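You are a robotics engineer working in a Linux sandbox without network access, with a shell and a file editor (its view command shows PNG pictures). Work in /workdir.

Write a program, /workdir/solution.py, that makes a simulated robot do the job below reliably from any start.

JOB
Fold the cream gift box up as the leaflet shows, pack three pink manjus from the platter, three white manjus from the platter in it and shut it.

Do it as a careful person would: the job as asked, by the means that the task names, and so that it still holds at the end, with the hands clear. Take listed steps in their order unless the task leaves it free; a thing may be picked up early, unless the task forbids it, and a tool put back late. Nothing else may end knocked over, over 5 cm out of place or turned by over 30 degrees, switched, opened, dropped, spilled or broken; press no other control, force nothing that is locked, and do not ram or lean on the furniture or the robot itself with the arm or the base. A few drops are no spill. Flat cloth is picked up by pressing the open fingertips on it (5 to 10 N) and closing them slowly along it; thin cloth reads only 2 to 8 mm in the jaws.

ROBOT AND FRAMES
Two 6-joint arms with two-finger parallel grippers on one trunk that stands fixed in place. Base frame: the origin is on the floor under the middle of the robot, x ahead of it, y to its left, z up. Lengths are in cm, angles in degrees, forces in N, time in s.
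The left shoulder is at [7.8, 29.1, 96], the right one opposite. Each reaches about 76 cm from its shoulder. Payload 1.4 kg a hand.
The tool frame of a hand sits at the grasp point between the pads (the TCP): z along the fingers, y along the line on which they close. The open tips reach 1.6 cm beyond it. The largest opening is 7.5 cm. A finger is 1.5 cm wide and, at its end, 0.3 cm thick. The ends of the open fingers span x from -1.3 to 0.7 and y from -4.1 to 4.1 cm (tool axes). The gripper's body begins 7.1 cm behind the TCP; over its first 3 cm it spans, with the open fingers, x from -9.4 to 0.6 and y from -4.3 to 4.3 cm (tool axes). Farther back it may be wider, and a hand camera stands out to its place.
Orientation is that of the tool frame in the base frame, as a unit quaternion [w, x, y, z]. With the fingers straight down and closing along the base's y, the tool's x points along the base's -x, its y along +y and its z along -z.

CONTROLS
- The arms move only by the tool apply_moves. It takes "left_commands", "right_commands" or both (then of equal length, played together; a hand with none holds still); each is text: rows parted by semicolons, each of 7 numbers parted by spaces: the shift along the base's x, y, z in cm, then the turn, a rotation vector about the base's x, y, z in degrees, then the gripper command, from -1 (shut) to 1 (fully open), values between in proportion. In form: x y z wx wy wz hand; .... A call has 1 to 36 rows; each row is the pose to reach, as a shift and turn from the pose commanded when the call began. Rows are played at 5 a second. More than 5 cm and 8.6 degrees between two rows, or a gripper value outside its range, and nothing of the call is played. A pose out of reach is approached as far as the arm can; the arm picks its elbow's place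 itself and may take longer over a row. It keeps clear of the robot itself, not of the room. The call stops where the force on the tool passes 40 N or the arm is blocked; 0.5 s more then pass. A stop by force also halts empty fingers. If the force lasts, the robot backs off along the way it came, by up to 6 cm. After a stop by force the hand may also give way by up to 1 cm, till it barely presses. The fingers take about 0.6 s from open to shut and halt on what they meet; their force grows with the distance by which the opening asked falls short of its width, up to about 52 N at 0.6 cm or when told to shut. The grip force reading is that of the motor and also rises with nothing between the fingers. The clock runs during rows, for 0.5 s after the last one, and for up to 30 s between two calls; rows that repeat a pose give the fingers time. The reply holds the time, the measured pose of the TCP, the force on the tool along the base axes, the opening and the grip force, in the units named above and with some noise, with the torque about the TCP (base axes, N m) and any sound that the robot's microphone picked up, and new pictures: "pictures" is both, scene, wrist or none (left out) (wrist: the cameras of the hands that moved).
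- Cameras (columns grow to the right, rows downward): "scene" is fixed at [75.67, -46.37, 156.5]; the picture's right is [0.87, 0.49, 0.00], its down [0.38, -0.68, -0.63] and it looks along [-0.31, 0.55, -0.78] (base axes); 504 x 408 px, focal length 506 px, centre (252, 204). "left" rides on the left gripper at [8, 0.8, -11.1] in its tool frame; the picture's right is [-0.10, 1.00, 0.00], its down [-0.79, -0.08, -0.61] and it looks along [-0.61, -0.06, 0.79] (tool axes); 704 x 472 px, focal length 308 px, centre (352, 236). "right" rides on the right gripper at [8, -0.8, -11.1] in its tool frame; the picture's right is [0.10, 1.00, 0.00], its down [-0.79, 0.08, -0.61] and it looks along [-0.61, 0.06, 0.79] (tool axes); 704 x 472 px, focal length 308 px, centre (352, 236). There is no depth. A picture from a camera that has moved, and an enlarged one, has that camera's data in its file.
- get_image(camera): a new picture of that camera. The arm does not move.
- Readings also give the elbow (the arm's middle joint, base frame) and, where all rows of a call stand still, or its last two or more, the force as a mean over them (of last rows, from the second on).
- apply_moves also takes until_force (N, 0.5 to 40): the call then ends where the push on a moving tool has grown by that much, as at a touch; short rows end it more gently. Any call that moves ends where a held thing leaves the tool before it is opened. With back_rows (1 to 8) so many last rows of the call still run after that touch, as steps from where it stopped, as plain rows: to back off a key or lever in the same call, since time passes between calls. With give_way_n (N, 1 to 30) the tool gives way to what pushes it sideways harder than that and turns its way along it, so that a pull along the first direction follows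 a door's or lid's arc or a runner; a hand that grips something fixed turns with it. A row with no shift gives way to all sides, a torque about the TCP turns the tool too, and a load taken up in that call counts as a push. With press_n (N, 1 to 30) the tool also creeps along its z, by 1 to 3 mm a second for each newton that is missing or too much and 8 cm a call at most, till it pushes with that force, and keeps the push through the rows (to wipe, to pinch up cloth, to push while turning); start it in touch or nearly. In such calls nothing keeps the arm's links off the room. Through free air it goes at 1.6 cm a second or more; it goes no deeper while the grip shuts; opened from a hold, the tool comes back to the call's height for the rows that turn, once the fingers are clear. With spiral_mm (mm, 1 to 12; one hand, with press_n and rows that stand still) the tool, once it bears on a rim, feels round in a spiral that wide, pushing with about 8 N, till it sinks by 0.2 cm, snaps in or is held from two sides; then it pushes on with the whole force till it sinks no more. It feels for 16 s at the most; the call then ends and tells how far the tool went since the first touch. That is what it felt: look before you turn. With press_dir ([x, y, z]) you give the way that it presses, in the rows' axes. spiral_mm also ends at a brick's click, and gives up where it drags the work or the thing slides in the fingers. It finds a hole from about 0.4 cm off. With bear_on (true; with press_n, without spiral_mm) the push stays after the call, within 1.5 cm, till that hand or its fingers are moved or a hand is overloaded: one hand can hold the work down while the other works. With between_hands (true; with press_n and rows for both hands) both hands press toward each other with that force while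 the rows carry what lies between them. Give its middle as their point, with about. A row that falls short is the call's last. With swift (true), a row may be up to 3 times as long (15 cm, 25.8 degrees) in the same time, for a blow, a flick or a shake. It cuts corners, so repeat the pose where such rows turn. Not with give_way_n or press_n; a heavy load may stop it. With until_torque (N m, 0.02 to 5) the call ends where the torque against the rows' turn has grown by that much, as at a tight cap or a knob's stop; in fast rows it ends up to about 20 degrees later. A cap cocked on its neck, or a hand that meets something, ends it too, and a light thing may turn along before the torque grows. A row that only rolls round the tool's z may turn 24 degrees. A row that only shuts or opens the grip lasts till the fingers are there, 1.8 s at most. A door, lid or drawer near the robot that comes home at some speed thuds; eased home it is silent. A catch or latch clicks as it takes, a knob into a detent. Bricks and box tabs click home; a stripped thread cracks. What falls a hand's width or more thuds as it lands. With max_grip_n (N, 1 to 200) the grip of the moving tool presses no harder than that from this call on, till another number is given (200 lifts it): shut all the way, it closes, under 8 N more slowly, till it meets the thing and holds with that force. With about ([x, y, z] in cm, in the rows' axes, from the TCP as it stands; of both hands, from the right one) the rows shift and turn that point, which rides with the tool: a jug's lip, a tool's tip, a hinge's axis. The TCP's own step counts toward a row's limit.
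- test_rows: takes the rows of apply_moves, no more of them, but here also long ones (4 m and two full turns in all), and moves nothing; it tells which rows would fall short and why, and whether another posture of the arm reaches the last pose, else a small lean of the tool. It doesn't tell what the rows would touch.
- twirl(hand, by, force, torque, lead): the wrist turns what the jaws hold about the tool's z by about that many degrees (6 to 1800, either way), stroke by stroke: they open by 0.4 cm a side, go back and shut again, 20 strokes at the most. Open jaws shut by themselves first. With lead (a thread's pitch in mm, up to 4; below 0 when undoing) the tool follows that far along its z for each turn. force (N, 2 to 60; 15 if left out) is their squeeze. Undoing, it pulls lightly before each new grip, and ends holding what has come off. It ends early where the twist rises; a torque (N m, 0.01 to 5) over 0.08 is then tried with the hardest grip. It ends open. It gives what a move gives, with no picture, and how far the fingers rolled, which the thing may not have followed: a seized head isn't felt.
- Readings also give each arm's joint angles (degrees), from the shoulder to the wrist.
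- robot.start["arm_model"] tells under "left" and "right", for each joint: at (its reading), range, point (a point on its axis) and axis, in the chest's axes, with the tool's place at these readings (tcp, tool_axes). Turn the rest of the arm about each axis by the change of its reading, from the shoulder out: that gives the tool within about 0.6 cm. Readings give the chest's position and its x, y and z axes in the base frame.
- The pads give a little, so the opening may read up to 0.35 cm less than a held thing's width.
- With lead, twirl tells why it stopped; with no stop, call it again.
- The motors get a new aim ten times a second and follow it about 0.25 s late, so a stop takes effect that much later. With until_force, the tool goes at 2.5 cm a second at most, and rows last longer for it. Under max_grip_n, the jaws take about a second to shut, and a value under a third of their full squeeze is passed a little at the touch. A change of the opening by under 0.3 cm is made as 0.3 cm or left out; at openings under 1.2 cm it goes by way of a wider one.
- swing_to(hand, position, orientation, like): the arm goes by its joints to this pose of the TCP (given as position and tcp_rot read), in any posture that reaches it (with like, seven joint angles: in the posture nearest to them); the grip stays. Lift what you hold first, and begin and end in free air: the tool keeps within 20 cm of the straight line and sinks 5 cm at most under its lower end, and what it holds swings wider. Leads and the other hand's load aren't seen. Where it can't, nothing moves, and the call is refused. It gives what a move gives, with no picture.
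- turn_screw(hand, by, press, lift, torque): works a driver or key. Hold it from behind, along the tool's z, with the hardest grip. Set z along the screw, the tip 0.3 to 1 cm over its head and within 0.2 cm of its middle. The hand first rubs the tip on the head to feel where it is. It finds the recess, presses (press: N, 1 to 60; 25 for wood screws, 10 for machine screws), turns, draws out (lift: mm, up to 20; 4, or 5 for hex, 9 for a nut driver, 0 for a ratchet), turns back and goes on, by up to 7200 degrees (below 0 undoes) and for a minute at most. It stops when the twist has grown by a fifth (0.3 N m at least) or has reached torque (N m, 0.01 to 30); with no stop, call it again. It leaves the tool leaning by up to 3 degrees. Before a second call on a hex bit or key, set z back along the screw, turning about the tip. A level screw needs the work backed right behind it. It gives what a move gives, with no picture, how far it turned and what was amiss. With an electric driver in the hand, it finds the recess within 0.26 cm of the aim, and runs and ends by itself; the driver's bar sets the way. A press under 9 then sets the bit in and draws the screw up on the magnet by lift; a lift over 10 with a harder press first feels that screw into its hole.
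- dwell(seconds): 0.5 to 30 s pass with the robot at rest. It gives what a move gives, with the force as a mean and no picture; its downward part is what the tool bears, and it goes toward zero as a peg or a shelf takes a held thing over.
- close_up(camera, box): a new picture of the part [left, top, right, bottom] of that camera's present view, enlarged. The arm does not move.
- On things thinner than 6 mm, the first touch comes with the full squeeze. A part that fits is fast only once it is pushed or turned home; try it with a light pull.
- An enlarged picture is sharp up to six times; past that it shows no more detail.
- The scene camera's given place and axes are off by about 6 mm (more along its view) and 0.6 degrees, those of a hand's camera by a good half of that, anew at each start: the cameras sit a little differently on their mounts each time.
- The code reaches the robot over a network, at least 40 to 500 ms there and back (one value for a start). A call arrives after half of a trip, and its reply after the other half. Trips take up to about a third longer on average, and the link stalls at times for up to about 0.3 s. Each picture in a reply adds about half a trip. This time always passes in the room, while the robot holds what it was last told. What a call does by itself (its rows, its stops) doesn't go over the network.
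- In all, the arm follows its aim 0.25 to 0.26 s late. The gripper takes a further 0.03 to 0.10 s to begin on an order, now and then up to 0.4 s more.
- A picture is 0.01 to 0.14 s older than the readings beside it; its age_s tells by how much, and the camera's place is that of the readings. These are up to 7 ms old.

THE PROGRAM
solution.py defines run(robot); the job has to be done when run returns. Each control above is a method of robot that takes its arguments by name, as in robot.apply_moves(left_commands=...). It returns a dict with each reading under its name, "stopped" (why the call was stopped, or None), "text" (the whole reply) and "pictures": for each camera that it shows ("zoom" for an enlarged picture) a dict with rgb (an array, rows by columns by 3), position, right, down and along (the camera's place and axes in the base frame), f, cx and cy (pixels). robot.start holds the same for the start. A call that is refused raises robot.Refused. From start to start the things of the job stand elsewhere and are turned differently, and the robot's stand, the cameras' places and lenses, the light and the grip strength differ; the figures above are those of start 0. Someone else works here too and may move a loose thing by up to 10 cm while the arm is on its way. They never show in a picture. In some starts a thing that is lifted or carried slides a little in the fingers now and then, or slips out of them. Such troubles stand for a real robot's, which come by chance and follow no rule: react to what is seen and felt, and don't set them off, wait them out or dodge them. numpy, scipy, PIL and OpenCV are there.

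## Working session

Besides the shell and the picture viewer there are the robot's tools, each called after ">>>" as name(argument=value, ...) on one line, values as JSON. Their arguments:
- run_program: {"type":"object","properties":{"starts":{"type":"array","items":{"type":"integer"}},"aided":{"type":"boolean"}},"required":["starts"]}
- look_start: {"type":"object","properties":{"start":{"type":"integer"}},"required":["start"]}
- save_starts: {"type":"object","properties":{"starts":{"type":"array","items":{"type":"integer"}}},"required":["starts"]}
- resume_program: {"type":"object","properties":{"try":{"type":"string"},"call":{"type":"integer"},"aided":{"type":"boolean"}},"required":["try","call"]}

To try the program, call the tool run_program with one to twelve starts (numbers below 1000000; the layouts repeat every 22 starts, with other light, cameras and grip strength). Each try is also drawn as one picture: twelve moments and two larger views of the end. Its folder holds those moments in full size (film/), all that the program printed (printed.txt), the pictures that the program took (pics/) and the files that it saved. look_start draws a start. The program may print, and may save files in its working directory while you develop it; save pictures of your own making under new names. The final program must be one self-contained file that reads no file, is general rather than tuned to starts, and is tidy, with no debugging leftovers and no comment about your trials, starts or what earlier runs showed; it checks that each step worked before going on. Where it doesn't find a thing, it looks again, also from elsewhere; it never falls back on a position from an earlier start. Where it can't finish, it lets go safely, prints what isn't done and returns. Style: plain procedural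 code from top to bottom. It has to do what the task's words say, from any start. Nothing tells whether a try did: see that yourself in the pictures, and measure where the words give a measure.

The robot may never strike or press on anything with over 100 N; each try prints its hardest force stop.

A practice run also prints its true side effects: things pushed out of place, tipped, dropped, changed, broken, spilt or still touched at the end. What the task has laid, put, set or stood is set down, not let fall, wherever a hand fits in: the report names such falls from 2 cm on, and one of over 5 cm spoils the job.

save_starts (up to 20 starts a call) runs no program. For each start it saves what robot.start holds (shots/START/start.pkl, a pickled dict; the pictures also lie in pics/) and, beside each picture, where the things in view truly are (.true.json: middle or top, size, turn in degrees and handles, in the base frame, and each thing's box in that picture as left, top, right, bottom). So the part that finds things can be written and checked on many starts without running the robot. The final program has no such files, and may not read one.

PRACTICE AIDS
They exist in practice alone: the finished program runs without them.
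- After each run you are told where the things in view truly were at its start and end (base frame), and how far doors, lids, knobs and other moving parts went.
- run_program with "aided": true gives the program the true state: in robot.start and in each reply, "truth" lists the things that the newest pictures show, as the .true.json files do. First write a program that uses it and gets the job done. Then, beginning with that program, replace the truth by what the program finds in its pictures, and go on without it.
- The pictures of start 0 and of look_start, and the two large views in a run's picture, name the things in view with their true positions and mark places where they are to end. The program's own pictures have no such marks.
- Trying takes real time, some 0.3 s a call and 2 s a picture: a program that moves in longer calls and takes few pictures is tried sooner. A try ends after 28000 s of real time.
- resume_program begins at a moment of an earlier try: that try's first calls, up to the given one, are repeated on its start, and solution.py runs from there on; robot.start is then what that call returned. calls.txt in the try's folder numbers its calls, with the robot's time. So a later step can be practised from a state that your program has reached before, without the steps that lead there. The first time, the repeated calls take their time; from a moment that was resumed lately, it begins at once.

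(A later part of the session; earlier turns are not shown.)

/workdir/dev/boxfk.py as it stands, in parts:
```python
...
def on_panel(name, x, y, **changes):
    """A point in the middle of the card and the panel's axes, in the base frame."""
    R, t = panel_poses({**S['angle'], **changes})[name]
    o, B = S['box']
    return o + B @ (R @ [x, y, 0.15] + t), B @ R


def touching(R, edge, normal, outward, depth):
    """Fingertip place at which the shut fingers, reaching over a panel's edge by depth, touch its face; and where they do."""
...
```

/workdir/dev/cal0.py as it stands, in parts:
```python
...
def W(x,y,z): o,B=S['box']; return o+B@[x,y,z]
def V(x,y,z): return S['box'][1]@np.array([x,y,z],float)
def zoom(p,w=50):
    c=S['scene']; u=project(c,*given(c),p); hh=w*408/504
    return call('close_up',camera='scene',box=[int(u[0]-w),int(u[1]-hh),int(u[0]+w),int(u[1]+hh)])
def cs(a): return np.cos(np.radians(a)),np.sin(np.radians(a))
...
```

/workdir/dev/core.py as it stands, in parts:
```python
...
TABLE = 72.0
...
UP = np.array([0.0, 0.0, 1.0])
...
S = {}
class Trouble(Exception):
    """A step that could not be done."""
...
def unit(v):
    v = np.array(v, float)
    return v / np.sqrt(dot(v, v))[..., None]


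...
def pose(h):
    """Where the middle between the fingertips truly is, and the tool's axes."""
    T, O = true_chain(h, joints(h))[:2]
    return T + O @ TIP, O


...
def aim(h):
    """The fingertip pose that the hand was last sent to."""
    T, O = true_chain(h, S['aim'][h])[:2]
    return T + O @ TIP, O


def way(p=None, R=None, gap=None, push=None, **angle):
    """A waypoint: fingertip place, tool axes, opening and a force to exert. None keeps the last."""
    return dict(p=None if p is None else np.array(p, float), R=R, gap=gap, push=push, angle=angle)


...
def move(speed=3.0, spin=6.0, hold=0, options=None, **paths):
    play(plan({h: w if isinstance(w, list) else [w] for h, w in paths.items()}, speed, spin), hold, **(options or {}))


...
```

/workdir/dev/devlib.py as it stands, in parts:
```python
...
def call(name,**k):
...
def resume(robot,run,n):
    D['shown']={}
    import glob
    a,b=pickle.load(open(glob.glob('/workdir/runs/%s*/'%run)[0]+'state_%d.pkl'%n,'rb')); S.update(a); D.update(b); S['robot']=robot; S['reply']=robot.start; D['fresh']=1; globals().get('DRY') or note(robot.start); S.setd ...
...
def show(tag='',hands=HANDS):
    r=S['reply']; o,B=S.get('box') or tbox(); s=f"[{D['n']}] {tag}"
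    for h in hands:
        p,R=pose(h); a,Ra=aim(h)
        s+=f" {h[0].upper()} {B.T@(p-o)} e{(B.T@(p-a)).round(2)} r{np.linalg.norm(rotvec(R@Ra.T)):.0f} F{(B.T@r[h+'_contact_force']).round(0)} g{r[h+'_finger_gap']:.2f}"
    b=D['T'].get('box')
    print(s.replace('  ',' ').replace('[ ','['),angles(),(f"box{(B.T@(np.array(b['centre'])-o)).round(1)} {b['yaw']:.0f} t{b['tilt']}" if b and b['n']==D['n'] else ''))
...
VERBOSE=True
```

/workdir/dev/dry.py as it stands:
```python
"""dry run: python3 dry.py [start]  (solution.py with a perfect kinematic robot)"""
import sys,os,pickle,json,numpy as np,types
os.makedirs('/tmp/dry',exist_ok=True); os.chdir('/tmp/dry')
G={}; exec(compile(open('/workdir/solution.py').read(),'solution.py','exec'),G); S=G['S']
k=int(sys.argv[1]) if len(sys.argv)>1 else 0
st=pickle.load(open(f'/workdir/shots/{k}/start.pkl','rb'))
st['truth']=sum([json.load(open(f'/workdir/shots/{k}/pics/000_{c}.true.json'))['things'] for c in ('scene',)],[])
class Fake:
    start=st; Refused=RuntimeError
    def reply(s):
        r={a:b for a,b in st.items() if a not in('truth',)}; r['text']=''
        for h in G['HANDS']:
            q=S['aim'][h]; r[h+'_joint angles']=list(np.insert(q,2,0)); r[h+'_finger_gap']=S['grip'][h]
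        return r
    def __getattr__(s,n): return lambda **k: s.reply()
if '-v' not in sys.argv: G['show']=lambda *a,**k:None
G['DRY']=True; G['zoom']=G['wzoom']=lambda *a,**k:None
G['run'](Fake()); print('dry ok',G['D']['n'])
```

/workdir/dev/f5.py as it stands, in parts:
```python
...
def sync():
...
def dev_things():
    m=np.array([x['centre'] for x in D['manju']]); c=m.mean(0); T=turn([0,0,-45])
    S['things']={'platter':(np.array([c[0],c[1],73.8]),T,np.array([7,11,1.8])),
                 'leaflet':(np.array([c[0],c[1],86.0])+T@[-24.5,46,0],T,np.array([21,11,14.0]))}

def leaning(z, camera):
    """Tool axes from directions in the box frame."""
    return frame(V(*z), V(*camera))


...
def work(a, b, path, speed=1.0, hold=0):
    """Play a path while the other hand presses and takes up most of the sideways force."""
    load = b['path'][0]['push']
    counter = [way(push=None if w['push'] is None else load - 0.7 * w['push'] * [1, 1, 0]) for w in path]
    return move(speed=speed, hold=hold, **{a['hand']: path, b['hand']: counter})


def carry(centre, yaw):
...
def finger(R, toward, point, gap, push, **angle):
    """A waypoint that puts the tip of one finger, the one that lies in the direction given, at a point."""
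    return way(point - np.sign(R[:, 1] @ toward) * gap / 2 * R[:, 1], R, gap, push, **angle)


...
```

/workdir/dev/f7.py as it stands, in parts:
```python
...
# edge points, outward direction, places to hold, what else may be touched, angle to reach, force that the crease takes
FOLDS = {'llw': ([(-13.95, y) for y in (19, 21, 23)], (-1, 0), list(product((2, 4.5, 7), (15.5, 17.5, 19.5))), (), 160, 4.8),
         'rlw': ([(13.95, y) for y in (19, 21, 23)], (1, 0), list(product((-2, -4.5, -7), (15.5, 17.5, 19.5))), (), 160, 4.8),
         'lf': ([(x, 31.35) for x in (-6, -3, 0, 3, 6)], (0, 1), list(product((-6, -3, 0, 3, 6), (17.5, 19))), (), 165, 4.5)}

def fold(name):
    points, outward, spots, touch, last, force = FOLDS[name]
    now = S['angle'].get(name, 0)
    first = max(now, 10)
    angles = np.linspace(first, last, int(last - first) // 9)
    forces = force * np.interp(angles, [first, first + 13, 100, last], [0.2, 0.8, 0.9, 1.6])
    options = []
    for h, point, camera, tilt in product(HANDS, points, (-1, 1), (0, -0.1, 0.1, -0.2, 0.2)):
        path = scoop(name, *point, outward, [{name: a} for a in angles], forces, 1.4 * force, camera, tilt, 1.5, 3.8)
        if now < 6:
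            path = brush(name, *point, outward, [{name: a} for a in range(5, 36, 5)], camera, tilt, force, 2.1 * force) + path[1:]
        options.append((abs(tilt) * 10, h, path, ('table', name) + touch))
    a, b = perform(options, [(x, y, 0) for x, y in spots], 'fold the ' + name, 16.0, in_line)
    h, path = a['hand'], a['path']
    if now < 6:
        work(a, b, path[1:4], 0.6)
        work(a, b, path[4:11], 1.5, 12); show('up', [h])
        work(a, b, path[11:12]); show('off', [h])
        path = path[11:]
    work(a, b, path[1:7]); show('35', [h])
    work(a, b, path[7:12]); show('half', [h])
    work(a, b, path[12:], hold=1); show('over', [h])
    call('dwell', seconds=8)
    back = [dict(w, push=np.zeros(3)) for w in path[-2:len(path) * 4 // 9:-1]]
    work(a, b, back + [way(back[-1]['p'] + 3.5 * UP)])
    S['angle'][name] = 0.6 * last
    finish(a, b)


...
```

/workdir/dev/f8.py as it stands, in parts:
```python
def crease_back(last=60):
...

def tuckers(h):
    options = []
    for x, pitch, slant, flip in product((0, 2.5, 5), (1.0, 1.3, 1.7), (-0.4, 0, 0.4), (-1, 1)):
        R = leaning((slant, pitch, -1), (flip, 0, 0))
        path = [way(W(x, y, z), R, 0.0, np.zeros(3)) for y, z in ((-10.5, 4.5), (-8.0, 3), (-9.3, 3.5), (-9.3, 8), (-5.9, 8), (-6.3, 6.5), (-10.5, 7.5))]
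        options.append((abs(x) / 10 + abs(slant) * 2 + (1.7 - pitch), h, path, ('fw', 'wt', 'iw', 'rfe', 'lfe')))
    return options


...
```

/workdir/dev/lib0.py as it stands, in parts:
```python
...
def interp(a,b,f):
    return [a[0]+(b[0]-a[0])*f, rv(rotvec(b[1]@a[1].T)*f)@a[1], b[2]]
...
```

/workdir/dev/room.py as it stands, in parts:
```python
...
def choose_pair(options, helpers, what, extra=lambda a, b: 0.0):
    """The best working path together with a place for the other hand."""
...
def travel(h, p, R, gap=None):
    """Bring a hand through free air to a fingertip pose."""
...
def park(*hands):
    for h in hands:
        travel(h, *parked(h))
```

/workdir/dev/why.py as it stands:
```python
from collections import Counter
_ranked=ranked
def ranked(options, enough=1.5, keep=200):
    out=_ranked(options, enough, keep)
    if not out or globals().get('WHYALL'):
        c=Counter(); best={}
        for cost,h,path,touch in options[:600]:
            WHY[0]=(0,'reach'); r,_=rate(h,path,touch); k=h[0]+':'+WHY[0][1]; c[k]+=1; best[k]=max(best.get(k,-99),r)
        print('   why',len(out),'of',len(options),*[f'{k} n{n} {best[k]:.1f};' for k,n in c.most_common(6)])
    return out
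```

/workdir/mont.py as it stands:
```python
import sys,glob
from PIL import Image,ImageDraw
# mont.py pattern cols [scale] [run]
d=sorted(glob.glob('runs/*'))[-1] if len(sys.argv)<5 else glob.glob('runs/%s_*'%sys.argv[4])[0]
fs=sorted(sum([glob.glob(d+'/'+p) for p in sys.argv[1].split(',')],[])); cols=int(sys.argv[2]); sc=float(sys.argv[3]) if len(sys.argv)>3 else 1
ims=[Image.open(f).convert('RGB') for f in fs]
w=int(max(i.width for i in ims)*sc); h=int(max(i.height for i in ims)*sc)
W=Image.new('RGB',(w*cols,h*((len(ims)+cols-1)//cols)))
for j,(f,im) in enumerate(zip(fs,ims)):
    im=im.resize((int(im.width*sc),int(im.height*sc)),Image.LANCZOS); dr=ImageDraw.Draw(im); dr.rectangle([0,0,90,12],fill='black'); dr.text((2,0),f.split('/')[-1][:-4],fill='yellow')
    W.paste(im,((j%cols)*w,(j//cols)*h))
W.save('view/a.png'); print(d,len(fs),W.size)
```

>>> resume_program(try="056_start0", call=326, aided=true)

```text
start 0: the program ran to its end; ended at 1152 s after 24 calls; force stops 0; side effects: bun box lid is still touched; picture: runs/059_start0/film.png
truly, at the start (base frame, cm): cream gift box middle [40.8, 15.8, 72.1], turned -46.0 degrees; pink manju middle [63.1, 0.9, 74.2], turned -45.0 degrees; cream gift box inside top [40.9, 16.0, 72.3], turned -46.0 degrees; pink manju middle [57.6, -4.6, 74.2], turned -45.0 degrees; pink manju middle [52.1, -10.1, 74.2], turned -45.0 degrees; white manju middle [57.8, -15.8, 74.2], turned -45.0 degrees; white manju middle [63.3, -10.2, 74.2], turned -45.0 degrees; white manju middle [68.8, -4.7, 74.2], turned -45.0 degrees; cream gift box left front ear middle [24.6, 17.9, 72.1], turned to -0.0 degrees (shut 90.0, open 0.0); cream gift box front wall middle [33.4, 8.8, 72.1], turned to -0.0 degrees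 (shut 90.0, open 0.0); cream gift box wall top middle [31.3, 6.8, 72.1], turned to -0.0 degrees (shut 90.0, open 0.0); cream gift box left side middle [32.0, 25.0, 72.1], turned to 0.0 degrees (shut 90.0, open 0.0); cream gift box inner wall middle [29.3, 4.8, 72.1], turned to -0.0 degrees (shut 90.0, open 0.0); cream gift box right front ear middle [42.2, -0.4, 72.1], turned to -0.0 degrees (shut 90.0, open 0.0); cream gift box left back ear middle [39.3, 32.1, 72.1], turned to 0.0 degrees (shut 90.0, open 0.0); cream gift box back wall middle [48.2, 22.9, 72.1], turned to -0.0 degrees (shut 90.0, open 0.0)
truly, at the end (base frame, cm): cream gift box middle [34.7, 5.4, 72.2], turned -34.0 degrees; pink manju middle [63.1, 0.9, 74.2], turned -45.0 degrees; pink manju middle [57.6, -4.6, 74.2], turned -45.0 degrees; pink manju middle [52.1, -10.1, 74.2], turned -45.0 degrees; white manju middle [57.8, -15.8, 74.2], turned -45.0 degrees; white manju middle [63.3, -10.2, 74.2], turned -45.0 degrees; white manju middle [68.8, -4.7, 74.2], turned -45.0 degrees; cream gift box lid middle [35.6, 6.6, 80.1], turned to 71.6 degrees (shut 90.0, open 0.0); cream gift box lid flap middle [31.5, 0.7, 80.9], turned to 96.4 degrees (shut 90.0, open 0.0); cream gift box wall top middle [30.6, -0.7, 77.3], turned to 84.9 degrees (shut 90.0, open 0.0); cream gift box right lid wing middle [42.7, 0.5, 78.5], turned to 102.5 degrees (shut 90.0, open 0.0); cream gift box back wall middle [39.2, 11.9, 74.7], turned to 85.1 degrees (shut 90.0, open 0.0); cream gift box left lid wing middle [27.2, 11.0, 78.4], turned to 99.3 degrees (shut 90.0, open 0.0); cream gift box inner wall middle [30.8, -0.4, 74.8], turned to 94.3 degrees (shut 90.0, open 0.0); cream gift box front wall middle [30.4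, -1.0, 74.7], turned to 89.5 degrees (shut 90.0, open 0.0); cream gift box right side middle [43.1, -0.3, 74.7], turned to 89.9 degrees (shut 90.0, open 0.0)
truly, parts that move: cream gift box left front ear turns from 90 (shut) to 0 (open) degrees: -0 at the start, -0 to -0 on the way, -0 at the end; cream gift box front wall turns from 90 (shut) to 0 (open) degrees: -0 at the start, -0 to 89.5 on the way, 89.5 at the end; cream gift box wall top turns from 90 (shut) to 0 (open) degrees: -0 at the start, -0 to 84.9 on the way, 84.9 at the end; cream gift box left side turns from 90 (shut) to 0 (open) degrees: 0 at the start, 0 to 90.1 on the way, 90.1 at the end; cream gift box inner wall turns from 90 (shut) to 0 (open) degrees: -0 at the start, -0 to 94.3 on the way, 94.3 at the end; cream gift box right front ear turns from 90 (shut) to 0 (open) degrees: -0 at the start, -0 to 89.6 on the way, 89.6 at the end; cream gift box left back ear turns from 90 (shut) to 0 (open) degrees: 0 at the start, 0 to 89.5 on the way, 89.5 at the end; cream gift box back wall turns from 90 (shut) to 0 (open) degrees: -0 at the start, -0 to 90.5 on the way, 85.1 at the end
   sync [35.4  5.7] -37.0 ls90 lfe90 rfe90 lbe90 bw50 llw99 l45 lf90 iw94 rs90 fw90 wt85 rbe97 rlw102
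 > shut the lid l c0.0 rlw3.3 p[-0. 13. 15.] z[ 0. -0.5 -0.9] x[-1. 0. 0.] r c1.2 robot1.7 p[ 5. -10.  4.] z[ 0.  0.7 -0.7] x[ 1. -0. 0.] apart 1.9
[329] stop R [4.95 -8.05 2.94] e[-0.05 -0.05 -0.06] r0 F[-0. -0. 1.] g0.02 wt=85 iw=94 bw=50 rbe=89 box[0.  0.  0.1] -37 t0
[336] lid L [-0.06 0.1  8.79] e[-0.06 -0.38 -0.51] r1 F[2. 1. 0.] g0.00 bw=89 l=66 lf=90 box[-0.3 -0.5  0.1] -34 t0
[337] tuck L [-0.06 0.13 8.78] e[-0.06 -0.35 -0.52] r1 F[2. 1. 2.] g0.00 R [5.14 -6.3  7.5 ] e[0.14 -0.4 -0.5 ] r1 F[1. -2. 1.] g0.02 lf=104 box[-0.3 -0.6  0.1] -34 t0
[339] in L [-0.06 -0.85 6.3 ] e[-0.06 -0.23 -0.91] r0 F[1. 1. 3.] g0.00 R [4.8 -6.94 5.88] e[-0.2 -0.64 -0.62] r1 F[0. -0. 0.] g0.02 bw=90 l=82 lf=99 box[-0.3 -0.6  0.1] -34 t0
[343] lid L [-0.09 -0.88 4.9 ] e[-0.09 0.15 -0.58] r1 F[2. 0. 6.] g0.00 l=92 lf=96 box[-0.3 -0.6  0.1] -34 t0
[344] press L [-0.2 -0.79 4.59] e[-0.2  0.25 -0.89] r1 F[1. 1. 20.] g0.00  box[-0.3 -0.6  0.1] -34 t0
   sync [34.8  5.4] -34.0 ls90 lfe90 rfe90 lbe90 bw90 llw99 l92 lf97 iw94 rs90 fw90 wt85 rbe89 rlw102
[347] off L [0.16 0.65 8.51] e[-0.11 0.1  0.02] r1 F[-1. -0. 0.] g0.00 bw=85 l=72 box[-0.1 -0.1  0.1] -34 t0
   sync [34.7  5.4] -34.0 ls90 lfe90 rfe90 lbe90 bw85 llw99 l72 lf96 iw94 rs90 fw90 wt85 rbe90 rlw102
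```

```bash
cd /workdir; python3 mont.py 'pics/*zoom.png' 4 0.7
```

```text
runs/059_start0 3 (1408, 285)
```

View /workdir/view/a.png

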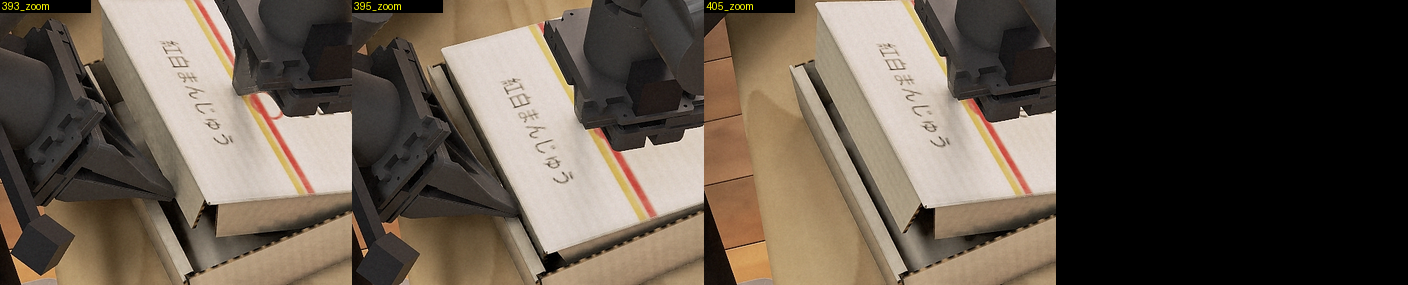

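```bash
cd /workdir
python3 - <<'EOF'
s=open('dev/f8.py').read()
s=s[:s.index('def tuckers')]+'''def tuck_states():
    flap = S['angle']['lf']
    return [dict(bw=90, l=a, lf=b) for a, b in ((60, flap - 25), (60, flap), (60, (flap + 104) / 2), (62, 104), (66, 110), (72, 108), (79, 106))]


def tuckers(h):
    options = []
    for x, pitch, slant, flip in product((0, 2.5, 5), (1.0, 1.3, 1.7), (-0.4, 0, 0.4), (-1, 1)):
        R = leaning((slant, pitch, -1), (flip, 0, 0))
        path = [way(W(x, y, z), R, 0.0, np.zeros(3)) for y, z in ((-10.5, 4.5), (-8.0, 3), (-9.8, 3.5), (-10.8, 10.5))]
        for state, force in zip(tuck_states(), (0, 0, 2, 3.5, 4, 4, 4)):
            p, P = on_panel('lf', x, 29.9, **state)
            p = p - 0.25 * P[:, 2]
            p[2] = max(p[2], TABLE + 6.6)
            path.append(way(p, R, 0.0, V(0, force, 0)))
        path.append(way(W(x, -10.5, 7.5), R, 0.0, np.zeros(3)))
        options.append((abs(x) / 10 + abs(slant) * 2 + (1.7 - pitch), h, path, ('fw', 'wt', 'iw', 'rfe', 'lfe')))
    return options


def shut_lid():
    back, lid = S['angle']['bw'], S['angle'].get('l', 0)
    states = [dict(bw=a, l=b) for a, b in np.linspace((back, lid), (90, lid + 8), 2 + int(90 - back) // 10)]
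    states += [dict(bw=90, l=a) for a in np.linspace(lid + 8, 58, 2 + int(abs(50 - lid)) // 10)[1:]] + tuck_states() + [dict(bw=90, l=90, lf=90)]
    options = []
    for x, pitch, lean, flip in product((-2, 0, 2), (0, 0.2, 0.4, 0.6, 0.8), (0.15, 0.3, 0.5), (-1, 1)):
        path = []
        for state in states:
            total = state['bw'] + state['l']
            edge, P = on_panel('l', x, 27.25, **state)
            R = leaning((pitch * np.interp(total, [60, 150], [1, 0.6]), -np.interp(total, [30, 80, 130, 170], [lean, 0.55, 0.5, 0.25]), -1), (flip, 0, 0))
            p = touching(R, edge, P[:, 2], P[:, 1], np.interp(total, [20, 55, 105, 150, 180], [0.5, 1.5, 7.5, 6.5, 6]))[0]
            path.append(way(p, R, 0.0, np.interp(total, [155, 170, 180], [1.0, 4, 8]) * P[:, 2], **state))
        before = dict(path[0], p=path[0]['p'] + V(0, 2.5, 0), push=np.zeros(3))
        options.append((abs(x) / 10 + pitch + 2 * (0.5 - lean), 'left', [dict(before, p=before['p'] + 3 * UP), before] + path, ('l', 'lf')))
    a, b = choose_pair(options, tuckers, 'shut the lid')
    k, tuck = b['hand'], b['path']
    travel(k, tuck[0]['p'], tuck[0]['R'], 0.0)
    move(speed=0.7, hold=1, **{k: tuck[1]})
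    h, path = a['hand'], a['path']
    travel(h, path[0]['p'], path[0]['R'], 0.0)
    move(speed=1.0, **{h: path[1:3]})
    for w in path[3:-8]:
        move(speed=0.7, hold=1, **{h: w})
        if (aim(h)[0] - pose(h)[0]) @ unit(w['push']) > 1.5: raise Trouble('the lid sticks')
    show('lid', [h])
    move(speed=0.7, **{k: tuck[2:4]})
    move(speed=0.4, hold=1, **{k: tuck[4:6], h: path[-8:-6]}); show('touch')
    move(speed=0.4, hold=1, **{k: tuck[6:9], h: path[-6:-3]}); show('tuck'); zoom(W(0, -3, 6), 60)
    move(speed=0.4, hold=1, **{k: tuck[9:11], h: path[-3:-1]}); show('in'); zoom(W(0, -3, 6), 60)
    if (aim(h)[0] - pose(h)[0]) @ unit(path[-2]['push']) > 0.5: raise Trouble('the flap sticks')
    move(speed=0.7, **{k: tuck[11]}); park(k)
    move(speed=0.5, hold=1, **{h: path[-1]}); show('lid', [h])
    move(hold=2, **{h: way(push=-20 * UP)}); show('press', [h]); sync()
    call('dwell', seconds=8)
    move(speed=0.5, **{h: [way(push=np.zeros(3)), way(aim(h)[0] + V(0, 1, 3))]}); show('off', [h])
    call('dwell', seconds=30); sync()
    zoom(W(0, -3, 6), 60)
'''
open('dev/f8.py','w').write(s)
s=open('dev/f7.py').read()
s=s.replace("(), 160, 4.8)","(), 150, 4.8)").replace("(), 165, 4.5)","(), 116, 4.5)").replace("[first, first + 13, 100, last], [0.2, 0.8, 0.9, 1.6]","[first, first + 13, 100, 162], [0.2, 0.8, 0.9, 1.6]")
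s=s.replace("""    work(a, b, path[1:7]); show('35', [h])
    work(a, b, path[7:12]); show('half', [h])
    work(a, b, path[12:], hold=1); show('over', [h])
    call('dwell', seconds=8)
    back = [dict(w, push=np.zeros(3)) for w in path[-2:len(path) * 4 // 9:-1]]
    work(a, b, back + [way(back[-1]['p'] + 3.5 * UP)])
    S['angle'][name] = 0.6 * last""","""    work(a, b, path[1:], hold=1); show('over', [h])
    call('dwell', seconds=8)
    back = [dict(w, push=np.zeros(3)) for w in path[-2:len(path) * 4 // 9:-1]]
    work(a, b, back + [way(back[-1]['p'] + 3.5 * UP)])
    S['angle'][name] = 0.6 * last""").replace("""        work(a, b, path[4:11], 1.5, 12); show('up', [h])
        work(a, b, path[11:12]); show('off', [h])""","""        work(a, b, path[4:11], 1.5, 12)
        work(a, b, path[11:12]); show('off', [h])""")
open('dev/f7.py','w').write(s)
EOF
cat > dev/e20.py <<'EOF'
def run(robot):
    global VERBOSE; VERBOSE=bool(globals().get('DRY'))
    resume(robot,'047',228); dev_things(); sync()
    for n,least in (('lf',60),('rlw',88),('llw',88)):
        for i in range(2):
            if S['angle'].get(n,0)<least: fold(n); sync()
    carry((37,8.5),-45); sync()
    crease_back(); sync()
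    shut_lid()
EOF
./mk.sh f5.py f6.py f7.py f8.py why.py e20.py; cd dev; OMP_NUM_THREADS=1 python3 dry.py 0 2>&1 | grep -v '^ *File\|^    '
```

```text
   sync [26.8 13.2] -45.0 ls89 lfe90 rfe90 lbe97 iw100 rs90 fw90 wt79 rbe98
 > fold the lf l c0.0 leaflet3.4 p[ 3. 29. 3.] z[-0. -0.1 -1. ] x[-1. -0. 0.] r c1.1 lbe-0.2 p[ 3. 18. 0.] z[-0.1 0.7 -0.7] x[ 1.  0.2 -0. ] apart -0.1
 > fold the rlw l c0.0 lf3.3 p[12. 19. 3.] z[-0.1 -0. -1. ] x[-0. -1. 0.] r c1.1 base1.6 p[-4. 18. 0.] z[-0.  0.7 -0.7] x[ 0.4 -0.6 -0.7] apart 0.8
 > fold the llw l c0.0 lf3.3 p[-12. 19.  3.] z[ 0.1 -0. -1. ] x[-0. -1. 0.] r c0.7 rlw2.9 p[ 2. 18. 0.] z[-0.1 0.6 -0.8] x[-0.6 -0.7 -0.4] apart 2.1
 > carry l c0.0 base2.9 p[10. 3. 7.] z[ 0. 0. -1.] x[0. 1. 0.] 
 > crease the back l c0.2 llw1.4 p[-10. -1.  8.] z[ 0.  0.2 -1. ] x[ 0. -1. -0.2] 
 > shut the lid l c1.3 leaflet1.9 p[-0. 28. 11.] z[ 0.5 -0.1 -0.9] x[-0.9 -0.1 -0.5] r c1.2 robot1.3 p[ 5. -11.  4.] z[ 0.  0.7 -0.7] x[-1. -0. 0.] apart 1.1
dry ok 303
```

>>> resume_program(try="047_start0", call=228, aided=true)

```text
start 0: the program crashed; ended at 1054 s after 87 calls; force stops 0; side effects: none; picture: runs/060_start0/film.png
truly, at the start (base frame, cm): cream gift box middle [40.8, 15.8, 72.1], turned -46.0 degrees; pink manju middle [63.1, 0.9, 74.2], turned -45.0 degrees; cream gift box inside top [40.9, 16.0, 72.3], turned -46.0 degrees; pink manju middle [57.6, -4.6, 74.2], turned -45.0 degrees; pink manju middle [52.1, -10.1, 74.2], turned -45.0 degrees; white manju middle [57.8, -15.8, 74.2], turned -45.0 degrees; white manju middle [63.3, -10.2, 74.2], turned -45.0 degrees; white manju middle [68.8, -4.7, 74.2], turned -45.0 degrees; cream gift box left front ear middle [24.6, 17.9, 72.1], turned to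 -0.0 degrees (shut 90.0, open 0.0); cream gift box front wall middle [33.4, 8.8, 72.1], turned to -0.0 degrees (shut 90.0, open 0.0); cream gift box wall top middle [31.3, 6.8, 72.1], turned to -0.0 degrees (shut 90.0, open 0.0); cream gift box left side middle [32.0, 25.0, 72.1], turned to 0.0 degrees (shut 90.0, open 0.0); cream gift box inner wall middle [29.3, 4.8, 72.1], turned to -0.0 degrees (shut 90.0, open 0.0); cream gift box right front ear middle [42.2, -0.4, 72.1], turned to -0.0 degrees (shut 90.0, open 0.0); cream gift box left back ear middle [39.3, 32.1, 72.1], turned to 0.0 degrees (shut 90.0, open 0.0); cream gift box back wall middle [48.2, 22.9, 72.1], turned to -0.0 degrees (shut 90.0, open 0.0)
truly, at the end (base frame, cm): cream gift box middle [42.9, -46.6, 8.4], turned 122.0 degrees; pink manju middle [63.1, 0.9, 74.2], turned -45.0 degrees; cream gift box inside top [43.0, -46.5, 8.4], turned 122.0 degrees; pink manju middle [57.6, -4.6, 74.2], turned -45.0 degrees; pink manju middle [52.1, -10.1, 74.2], turned -45.0 degrees; white manju middle [57.8, -15.8, 74.2], turned -45.0 degrees; white manju middle [63.3, -10.2, 74.2], turned -45.0 degrees; white manju middle [68.8, -4.7, 74.2], turned -45.0 degrees; platter middle [60.5, -7.4, 72.4], turned -45.0 degrees
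truly, parts that move: cream gift box left front ear turns from 90 (shut) to 0 (open) degrees: -0 at the start, -8.7 to 161.6 on the way, 89.6 at the end; cream gift box front wall turns from 90 (shut) to 0 (open) degrees: -0 at the start, -0 to 92.2 on the way, 89.6 at the end; cream gift box wall top turns from 90 (shut) to 0 (open) degrees: -0 at the start, -0 to 87.9 on the way, 78.7 at the end; cream gift box left side turns from 90 (shut) to 0 (open) degrees: 0 at the start, 0 to 138.8 on the way, 89.9 at the end; cream gift box inner wall turns from 90 (shut) to 0 (open) degrees: -0 at the start, -0 to 110.3 on the way, 100.3 at the end; cream gift box right front ear turns from 90 (shut) to 0 (open) degrees: -0 at the start, -11.6 to 154 on the way, 89.6 at the end; cream gift box left back ear turns from 90 (shut) to 0 (open) degrees: 0 at the start, -8.6 to 163.8 on the way, 96.9 at the end; cream gift box back wall turns from 90 (shut) to 0 (open) degrees: -0 at the start, -0.5 to 90.9 on the way, 40.8 at the end
7.79] e[-0.04 0.1 -0.21] r1 F[-1. -2. 3.] g0.22 lbe=96 bw=59 llw=94 box[-0.1  4.   6.7] -45 t59
[279] down L [-10.43 -0.13  2.59] e[-0.23 -0.13 -0.01] r1 F[-0. 1. -1.] g0.22 ls=90 bw=26 box[-0.4 -0.1  0.3] -45 t0
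   sync [36.6  8.7] -45.0 ls90 lfe90 rfe90 lbe96 bw25 llw94 lf71 iw100 rs90 fw90 wt79 rbe98 rlw91
[299] lid L [-2.5  2.36 10.03] e[-0.5  1.49 0.21] r3 F[-0. 5. 2.] g0.00 lbe=101 bw=91 l=30 rbe=101 box[-1.6 -2.4  1.3] -26 t9
[301] touch L [-1.95 0.69 9.82] e[0.05 0.01 0.23] r1 F[1. 1. 1.] g0.00 R [4.94 -7.15 10.51] e[-0.06 -0.12 -0.28] r0 F[-0. -1. 1.] g0.02 lbe=97 bw=50 l=12 rbe=98 box[  0.7 -17.1   0.1] -44 t0
[302] tuck L [-2.03 -0.03 8.9 ] e[-0.03 -0.2  0.03] r1 F[2. 2. 0.] g0.00 R [5.46 -3.92 10.34] e[0.46 1.95 2.01] r5 F[0. -0. 1.] g0.02  box[  0.9 -18.    0.1] -43 t0
[304] in L [-2.52 0.16 6.85] e[-0.52 0.82 -0.29] r2 F[1. 3. 0.] g0.00 R [5.47 -4.54 8.56] e[0.47 1.87 1.96] r5 F[0. -2. 2.] g0.02 bw=36 l=15 lf=72 box[  1.9 -21.3   0.2] -39 t0
[308] lid L [-3.33 -0.76 3.93] e[-1.33 0.28 -1.62] r3 F[0. -0. 1.] g0.00 bw=41 l=9 lf=71 box[  0.5 -32.  -34.4] -47 t36
   # 309 heard: thud
[309] press L [-5.37 -0.59 1.61] e[-3.37 0.46 -3.95] r7 F[-0. -0. 0.] g0.00  box[ 43.6 -34.6 -63.6] 122 t149
   sync [ 42.9 -46.6] 122.0 ls90 lfe90 rfe90 lbe97 bw41 llw94 l9 lf71 iw100 rs90 fw90 wt79 rbe98 rlw91
[312] off L [51.9 -21.55  8.63] e[-0.05 -0.06 0.08] r1 F[0. 0. -2.] g0.00  box[  0.    0.  -63.6] 122 t149
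   sync [ 42.9 -46.6] 122.0 ls90 lfe90 rfe90 lbe97 bw41 llw94 l9 lf71 iw100 rs90 fw90 wt79 rbe98 rlw91
Traceback (most recent call last):
  File "solution.py", line 1253, in run
    shut_lid()
    ~~~~~~~~^^
  File "solution.py", line 1234, in shut_lid
    zoom(W(0, -3, 6), 60)
    ~~~~^^^^^^^^^^^^^^^^^
  File "solution.py", line 680, in zoom
    return call('close_up',camera='scene',box=[int(u[0]-w),int(u[1]-hh),int(u[0]+w),int(u[1]+hh)])
  File "solution.py", line 628, in call
    r=_call(name,**k); D['n']+=1; note(r)
  File "solution.py", line 162, in call
    reply = getattr(S['robot'], name)(**arguments)
Refused: 416 is not a number from 0 to 408
```

```bash
cd /workdir; python3 mont.py 'pics/*zoom.png' 4 0.7
```

```text
runs/060_start0 2 (1408, 285)
```

View /workdir/view/a.png

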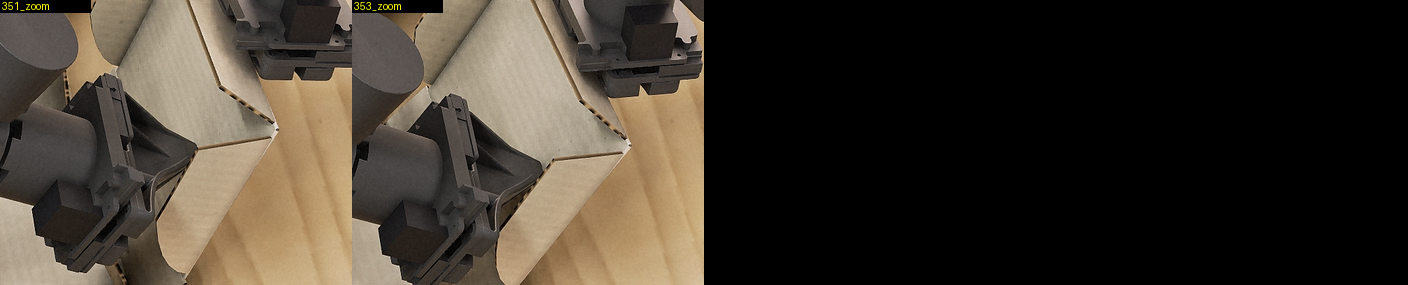

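```bash
cd /workdir
sed -n '278,284p' runs/060*/calls.txt; python3 - <<'EOF'
s=open('dev/f8.py').read()
a=s.index('def tuckers'); b=s.index('def shut_lid')
s=s[:a]+'''def tuckers(h):
    options = []
    for x, pitch, slant, flip in product((0, 2, 4), (45, 52, 59), (-0.3, 0, 0.3), (-1, 1)):
        c, s = np.cos(np.radians(pitch)), np.sin(np.radians(pitch))
        R, gap = leaning((slant, s, -c), (flip, 0, 0)), 1.45 / c - 0.2
        seat = finger(R, UP, W(x, -6.45, 5.3), gap, -9 * UP)
        path = [way(seat['p'] + V(0, y, z), R, gap, np.zeros(3)) for y, z in ((-2.5, 2.5), (-0.3, 0.6))] + [seat]
        path += [dict(path[1], p=path[1]['p'] - V(0, 0.7, 0))] + [way(W(x, y, z), R, 0.0, np.zeros(3)) for y, z in ((-10.3, 6), (-10.8, 10.5))]
        for state, force in zip(tuck_states(), (0, 0, 2, 3.5, 4, 4, 4)):
            p, P = on_panel('lf', x, 29.9, **state)
            p = p - 0.25 * P[:, 2]
            p[2] = max(p[2], TABLE + 6.6)
            path.append(way(p, R, 0.0, V(0, force, 0)))
        path.append(way(W(x, -10.5, 7.5), R, 0.0, np.zeros(3)))
        options.append((abs(x) / 5 + abs(slant) * 2 + abs(52 - pitch) / 15, h, path, ('fw', 'wt', 'iw', 'rfe', 'lfe')))
    return options


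'''+s[b:]
s=s.replace("np.interp(total, [20, 55, 105, 150, 180], [0.5, 1.5, 7.5, 6.5, 6])","np.interp(total, [20, 70, 150], [0.5, 2.5, 4.0]) if lid < 20 else 6.5")
s=s.replace("""    travel(k, tuck[0]['p'], tuck[0]['R'], 0.0)
    move(speed=0.7, hold=1, **{k: tuck[1]})
""","""    travel(k, tuck[0]['p'], tuck[0]['R'], tuck[0]['gap'])
    move(speed=0.7, hold=1, **{k: tuck[1:3]}); show('seat', [k])
""").replace("tuck[2:4]","tuck[3:6]").replace("tuck[4:6]","tuck[6:8]").replace("tuck[6:9]","tuck[8:11]").replace("tuck[9:11]","tuck[11:13]").replace("tuck[11]}","tuck[13]}")
s=s.replace("        move(speed=0.7, hold=1, **{h: w})\n","        move(speed=0.7, hold=1, **{h: w}); show('', [h]) if w['angle']['bw'] > 80 else 0\n").replace("    show('lid', [h])\n    move(speed=0.7, **{k: tuck[3:6]})","    move(speed=0.7, **{k: tuck[3:6]})")
s=s.replace("""np.interp(total, [155, 170, 180], [1.0, 4, 8])""","""np.interp(total, [155, 170, 180], [1.5, 4, 8])""")
open('dev/f8.py','w').write(s)
s=open('dev/cal0.py').read()
s=s.replace("hh=w*408/504\n","hh=w*408/504; u=np.clip(u,[w,hh],[504-w,408-hh])\n")
open('dev/cal0.py','w').write(s)
EOF
cat > dev/e20.py <<'EOF'
def run(robot):
    resume(robot,'060',282); dev_things(); sync()
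    shut_lid()
EOF
./mk.sh f5.py f6.py f7.py f8.py why.py e20.py; cd dev; OMP_NUM_THREADS=1 python3 dry.py 0 2>&1 | grep -v '^ *File\|^    '
```

```text
278 937.7 s dwell
279 942.7 s apply_moves
280 945.3 s apply_moves
281 949.3 s apply_moves
282 949.6 s get_image
283 954.7 s apply_moves
284 956.7 s apply_moves
   sync [36.6  8.7] -45.0 ls90 lfe90 rfe90 lbe96 bw25 llw94 lf71 iw100 rs90 fw90 wt79 rbe98 rlw91
 > shut the lid l c1.3 leaflet1.2 p[-0. 28. 10.] z[ 0.5 -0.1 -0.9] x[-0.9 -0.1 -0.5] r c1.4 robot1.7 p[ 4. -10.  7.] z[-0.3 0.8 -0.6] x[-1. -0.2 0.2] apart 0.4
dry ok 310
```

>>> resume_program(try="060_start0", call=282, aided=true)

```text
start 0: the program ran to its end; ended at 1059 s after 34 calls; force stops 0; side effects: bun box lid is still touched; picture: runs/061_start0/film.png
truly, at the start (base frame, cm): cream gift box middle [40.8, 15.8, 72.1], turned -46.0 degrees; pink manju middle [63.1, 0.9, 74.2], turned -45.0 degrees; cream gift box inside top [40.9, 16.0, 72.3], turned -46.0 degrees; pink manju middle [57.6, -4.6, 74.2], turned -45.0 degrees; pink manju middle [52.1, -10.1, 74.2], turned -45.0 degrees; white manju middle [57.8, -15.8, 74.2], turned -45.0 degrees; white manju middle [63.3, -10.2, 74.2], turned -45.0 degrees; white manju middle [68.8, -4.7, 74.2], turned -45.0 degrees; cream gift box left front ear middle [24.6, 17.9, 72.1], turned to -0.0 degrees (shut 90.0, open 0.0); cream gift box front wall middle [33.4, 8.8, 72.1], turned to -0.0 degrees (shut 90.0, open 0.0); cream gift box wall top middle [31.3, 6.8, 72.1], turned to -0.0 degrees (shut 90.0, open 0.0); cream gift box left side middle [32.0, 25.0, 72.1], turned to 0.0 degrees (shut 90.0, open 0.0); cream gift box inner wall middle [29.3, 4.8, 72.1], turned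 to -0.0 degrees (shut 90.0, open 0.0); cream gift box right front ear middle [42.2, -0.4, 72.1], turned to -0.0 degrees (shut 90.0, open 0.0); cream gift box left back ear middle [39.3, 32.1, 72.1], turned to 0.0 degrees (shut 90.0, open 0.0); cream gift box back wall middle [48.2, 22.9, 72.1], turned to -0.0 degrees (shut 90.0, open 0.0)
truly, at the end (base frame, cm): cream gift box middle [36.0, 10.2, 72.2], turned -32.0 degrees; pink manju middle [63.1, 0.9, 74.2], turned -45.0 degrees; pink manju middle [57.6, -4.6, 74.2], turned -45.0 degrees; pink manju middle [52.1, -10.1, 74.2], turned -45.0 degrees; white manju middle [57.8, -15.8, 74.2], turned -45.0 degrees; white manju middle [63.3, -10.2, 74.2], turned -45.0 degrees; white manju middle [68.8, -4.7, 74.2], turned -45.0 degrees; cream gift box lid middle [36.6, 11.2, 79.3], turned to 77.2 degrees (shut 90.0, open 0.0); cream gift box lid flap middle [32.1, 3.9, 82.7], turned to -20.2 degrees (shut 90.0, open 0.0); cream gift box wall top middle [32.1, 3.9, 77.3], turned to 79.2 degrees (shut 90.0, open 0.0); cream gift box inner wall middle [32.3, 4.3, 74.9], turned to 99.9 degrees (shut 90.0, open 0.0); cream gift box front wall middle [31.9, 3.7, 74.7], turned to 89.5 degrees (shut 90.0, open 0.0); cream gift box right lid wing middle [44.4, 5.3, 77.5], turned to 89.9 degrees (shut 90.0, open 0.0); cream gift box left lid wing middle [28.0, 15.5, 77.5], turned to 92.4 degrees (shut 90.0, open 0.0); cream gift box right front ear middle [38.2, 0.1, 74.7], turned to 89.6 degrees (shut 90.0, open 0.0); cream gift box right side middle [44.6, 4.8, 74.7], turned to 89.9 degrees (shut 90.0, open 0.0)
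truly, parts that move: cream gift box left front ear turns from 90 (shut) to 0 (open) degrees: -0 at the start, -0 to -0 on the way, -0 at the end; cream gift box front wall turns from 90 (shut) to 0 (open) degrees: -0 at the start, -0 to 90.5 on the way, 89.5 at the end; cream gift box wall top turns from 90 (shut) to 0 (open) degrees: -0 at the start, -0 to 79.2 on the way, 79.2 at the end; cream gift box left side turns from 90 (shut) to 0 (open) degrees: 0 at the start, 0 to 89.9 on the way, 89.8 at the end; cream gift box inner wall turns from 90 (shut) to 0 (open) degrees: -0 at the start, -0 to 100.3 on the way, 99.9 at the end; cream gift box right front ear turns from 90 (shut) to 0 (open) degrees: -0 at the start, -0 to 89.6 on the way, 89.6 at the end; cream gift box left back ear turns from 90 (shut) to 0 (open) degrees: 0 at the start, 0 to 97.1 on the way, 96.1 at the end; cream gift box back wall turns from 90 (shut) to 0 (open) degrees: -0 at the start, -0.3 to 90.7 on the way, 86 at the end
   sync [36.6  8.7] -45.0 ls90 lfe90 rfe90 lbe96 bw25 llw94 lf71 iw100 rs90 fw90 wt79 rbe98 rlw91
 > shut the lid l c1.3 leaflet1.2 p[-0. 28. 10.] z[ 0.5 -0.1 -0.9] x[-0.9 -0.1 -0.5] r c1.4 robot1.7 p[ 4. -10.  7.] z[-0.3 0.8 -0.6] x[-1. -0.2 0.2] apart 0.4
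[285] seat R [4.08 -7.39 4.23] e[0.08 -0.28 -0.22] r1 F[1. -5. 12.] g2.20 fw=90 rbe=97 box[-0.   0.3  0.1] -44 t0
[293] L [0.05 9.  17.21] e[0.06 -0.5  0.06] r1 F[2. 2. 1.] g0.00 bw=82 l=9 box[-0.1  0.4  0.1] -44 t0
[294] L [0.03 6.14 16.99] e[0.04 -0.4 -0.02] r1 F[-0. 0. -0.] g0.00 bw=91 l=10 box[-0.1  0.4  0.1] -44 t0
[295] L [0.1  4.72 16.64] e[0.1 -0.16 0.07] r1 F[2. 3. 0.] g0.00 l=17 box[-0.1  0.4  0.1] -44 t0
[296] L [0.16 3.31 16.08] e[0.16 -0.02 0.19] r1 F[1. 2. 0.] g0.00 l=25 box[-0.1  0.4  0.1] -44 t0
[297] L [0.19 2.01 15.35] e[0.19 0.1 0.35] r1 F[2. 3. 1.] g0.00 l=32 box[-0.1  0.4  0.1] -44 t0
[298] L [0.22 0.56 14.26] e[0.23 -0.09 0.35] r1 F[1. 3. 2.] g0.00 l=41 box[-0.1  0.4  0.1] -44 t0
[299] L [0.21 -0.74 12.92] e[0.21 -0.33 0.25] r1 F[2. 1. 1.] g0.00 l=50 box[-0.1  0.4  0.1] -44 t0
[300] L [0.19 -1.66 11.49] e[0.19 -0.38 0.18] r1 F[2. 1. 2.] g0.00 l=58 box[-0.1  0.4  0.1] -44 t0
[302] touch L [0.04 -1.8 10.99] e[0.04 -0.36 0.03] r1 F[0. -1. 2.] g0.00 R [4.11 -7.13 10.49] e[0.11 -0.1 -0.29] r1 F[-0. -0. -0.] g0.00 fw=90 l=60 box[-0.   0.3  0.1] -45 t0
[303] tuck L [-0.15 -1.98 9.8 ] e[-0.15 0.01 -0.17] r1 F[1. 2. 1.] g0.00 R [4.86 -4.36 9.59] e[0.86 1.52 1.26] r4 F[1. -2. -0.] g0.00 l=68 lf=75 box[-0.9  0.9  0.2] -33 t0
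[305] in L [-0.52 -3.04 7.09] e[-0.52 -0.26 -0.59] r1 F[1. 1. 2.] g0.00 R [4.69 -4.75 7.99] e[0.69 1.66 1.39] r5 F[-0. -1. -0.] g0.00 l=81 lf=62 box[-1.5  0.6  0.1] -32 t0
[309] lid L [-0.65 -3.14 5.76] e[-0.64 -0.06 0.08] r1 F[-1. -0. 11.] g0.00 l=87 lf=16 box[-1.5  0.6  0.1] -32 t0
[310] press L [-1.02 -3.44 5.35] e[-1.02 -0.37 -0.33] r2 F[1. 0. 21.] g0.00 l=88 lf=-5 box[-1.5  0.6  0.1] -32 t0
   sync [36.  10.2] -32.0 ls90 lfe90 rfe90 lbe96 bw91 llw94 l89 lf-14 iw100 rs90 fw90 wt79 rbe97 rlw91
[313] off L [0.73 -2.85 8.77] e[0.12 0.1 0.09] r2 F[-1. -1. -1.] g0.00 bw=86 llw=92 l=78 lf=-22 box[0.  0.  0.1] -32 t0
   sync [36.  10.2] -32.0 ls90 lfe90 rfe90 lbe96 bw86 llw92 l77 lf-20 iw100 rs90 fw90 wt79 rbe97 rlw90
```

```bash
cd /workdir; python3 mont.py 'pics/*zoom.png' 4 0.7
```

```text
runs/061_start0 3 (1408, 285)
```

View /workdir/view/a.png

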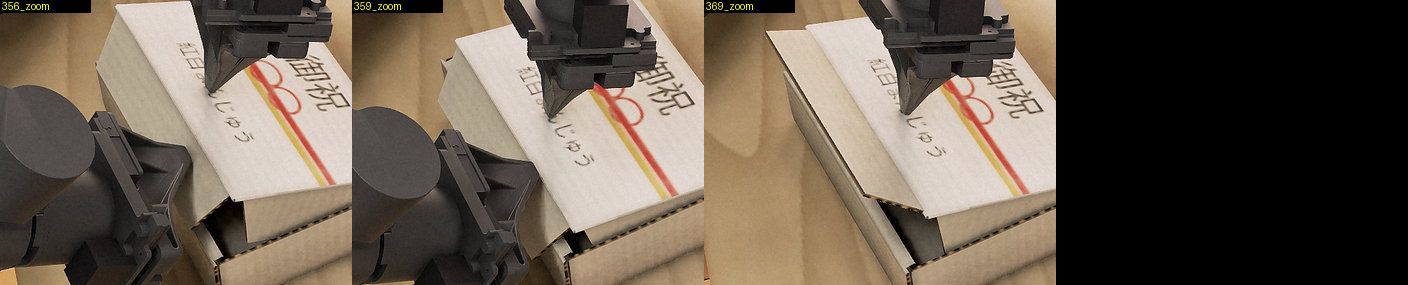

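```bash
cd /workdir
python3 - <<'EOF'
s=open('dev/f8.py').read()
s=s.replace("np.interp(total, [20, 70, 150], [0.5, 2.5, 4.0]) if lid < 20 else 6.5","np.interp(total, [20, 70, 115, 148], [0.5, 2.5, 3, 8.5] if lid < 20 else [7, 7, 7, 8.5])")
s=s.replace("""path.append(way(p, R, 0.0, np.interp(total, [155, 170, 180], [1.5, 4, 8]) * P[:, 2], **state))""",
"""tuck = TUCK_FORCES[states.index(state) - len(states) + 8] if 'lf' in state else 0
            path.append(way(p, R, 0.0, np.interp(total, [120, 150, 170, 180], [1.5, 2.2, 4, 10]) * P[:, 2] + tuck * V(0, -0.7, -0.4), **state))""")
s=s.replace("zip(tuck_states(), (0, 0, 2, 3.5, 4, 4, 4))","zip(tuck_states(), TUCK_FORCES)").replace("def tuck_states","TUCK_FORCES = (0, 0, 2, 3, 3.5, 3.5, 3.5, 0)\n\n\ndef tuck_states")
s=s.replace("product((0, 2, 4), (45, 52, 59)","product((0, 1.5, 3), (45, 52, 59)").replace("product((-2, 0, 2), (0, 0.2,","product((0, 1.5, 3), (0, 0.2,")
s=s.replace("choose_pair(options, tuckers, 'shut the lid')","choose_pair(options, tuckers, 'shut the lid', lambda a, b: abs((a['path'][-1]['p'] - b['path'][-1]['p']) @ V(1, 0, 0)))")
s=s.replace("show('', [h]) if w['angle']['bw'] > 80 else 0","show('', [h]) if w['angle']['l'] > 40 else 0")
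s=s.replace("""    move(speed=0.4, hold=1, **{k: tuck[8:11], h: path[-6:-3]}); show('tuck'); zoom(W(0, -3, 6), 60)
""","""    move(speed=0.4, hold=1, **{k: tuck[8:9], h: path[-6:-5]}); show('half')
    move(speed=0.4, hold=1, **{k: tuck[9:11], h: path[-5:-3]}); show('tuck'); zoom(W(0, -3, 6), 60)
""")
open('dev/f8.py','w').write(s)
EOF
./mk.sh f5.py f6.py f7.py f8.py why.py e20.py; cd dev; OMP_NUM_THREADS=1 python3 dry.py 0 2>&1 | grep -v '^ *File\|^    '
```

```text
   sync [36.6  8.7] -45.0 ls90 lfe90 rfe90 lbe96 bw25 llw94 lf71 iw100 rs90 fw90 wt79 rbe98 rlw91
 > shut the lid l c1.2 leaflet1.3 p[ 2. 28. 10.] z[ 0.4 -0.1 -0.9] x[-0.9 -0.1 -0.4] r c1.4 robot1.3 p[ 1. -10.  7.] z[-0.3 0.7 -0.7] x[-1. -0.2 0.2] apart 1.2
dry ok 311
```

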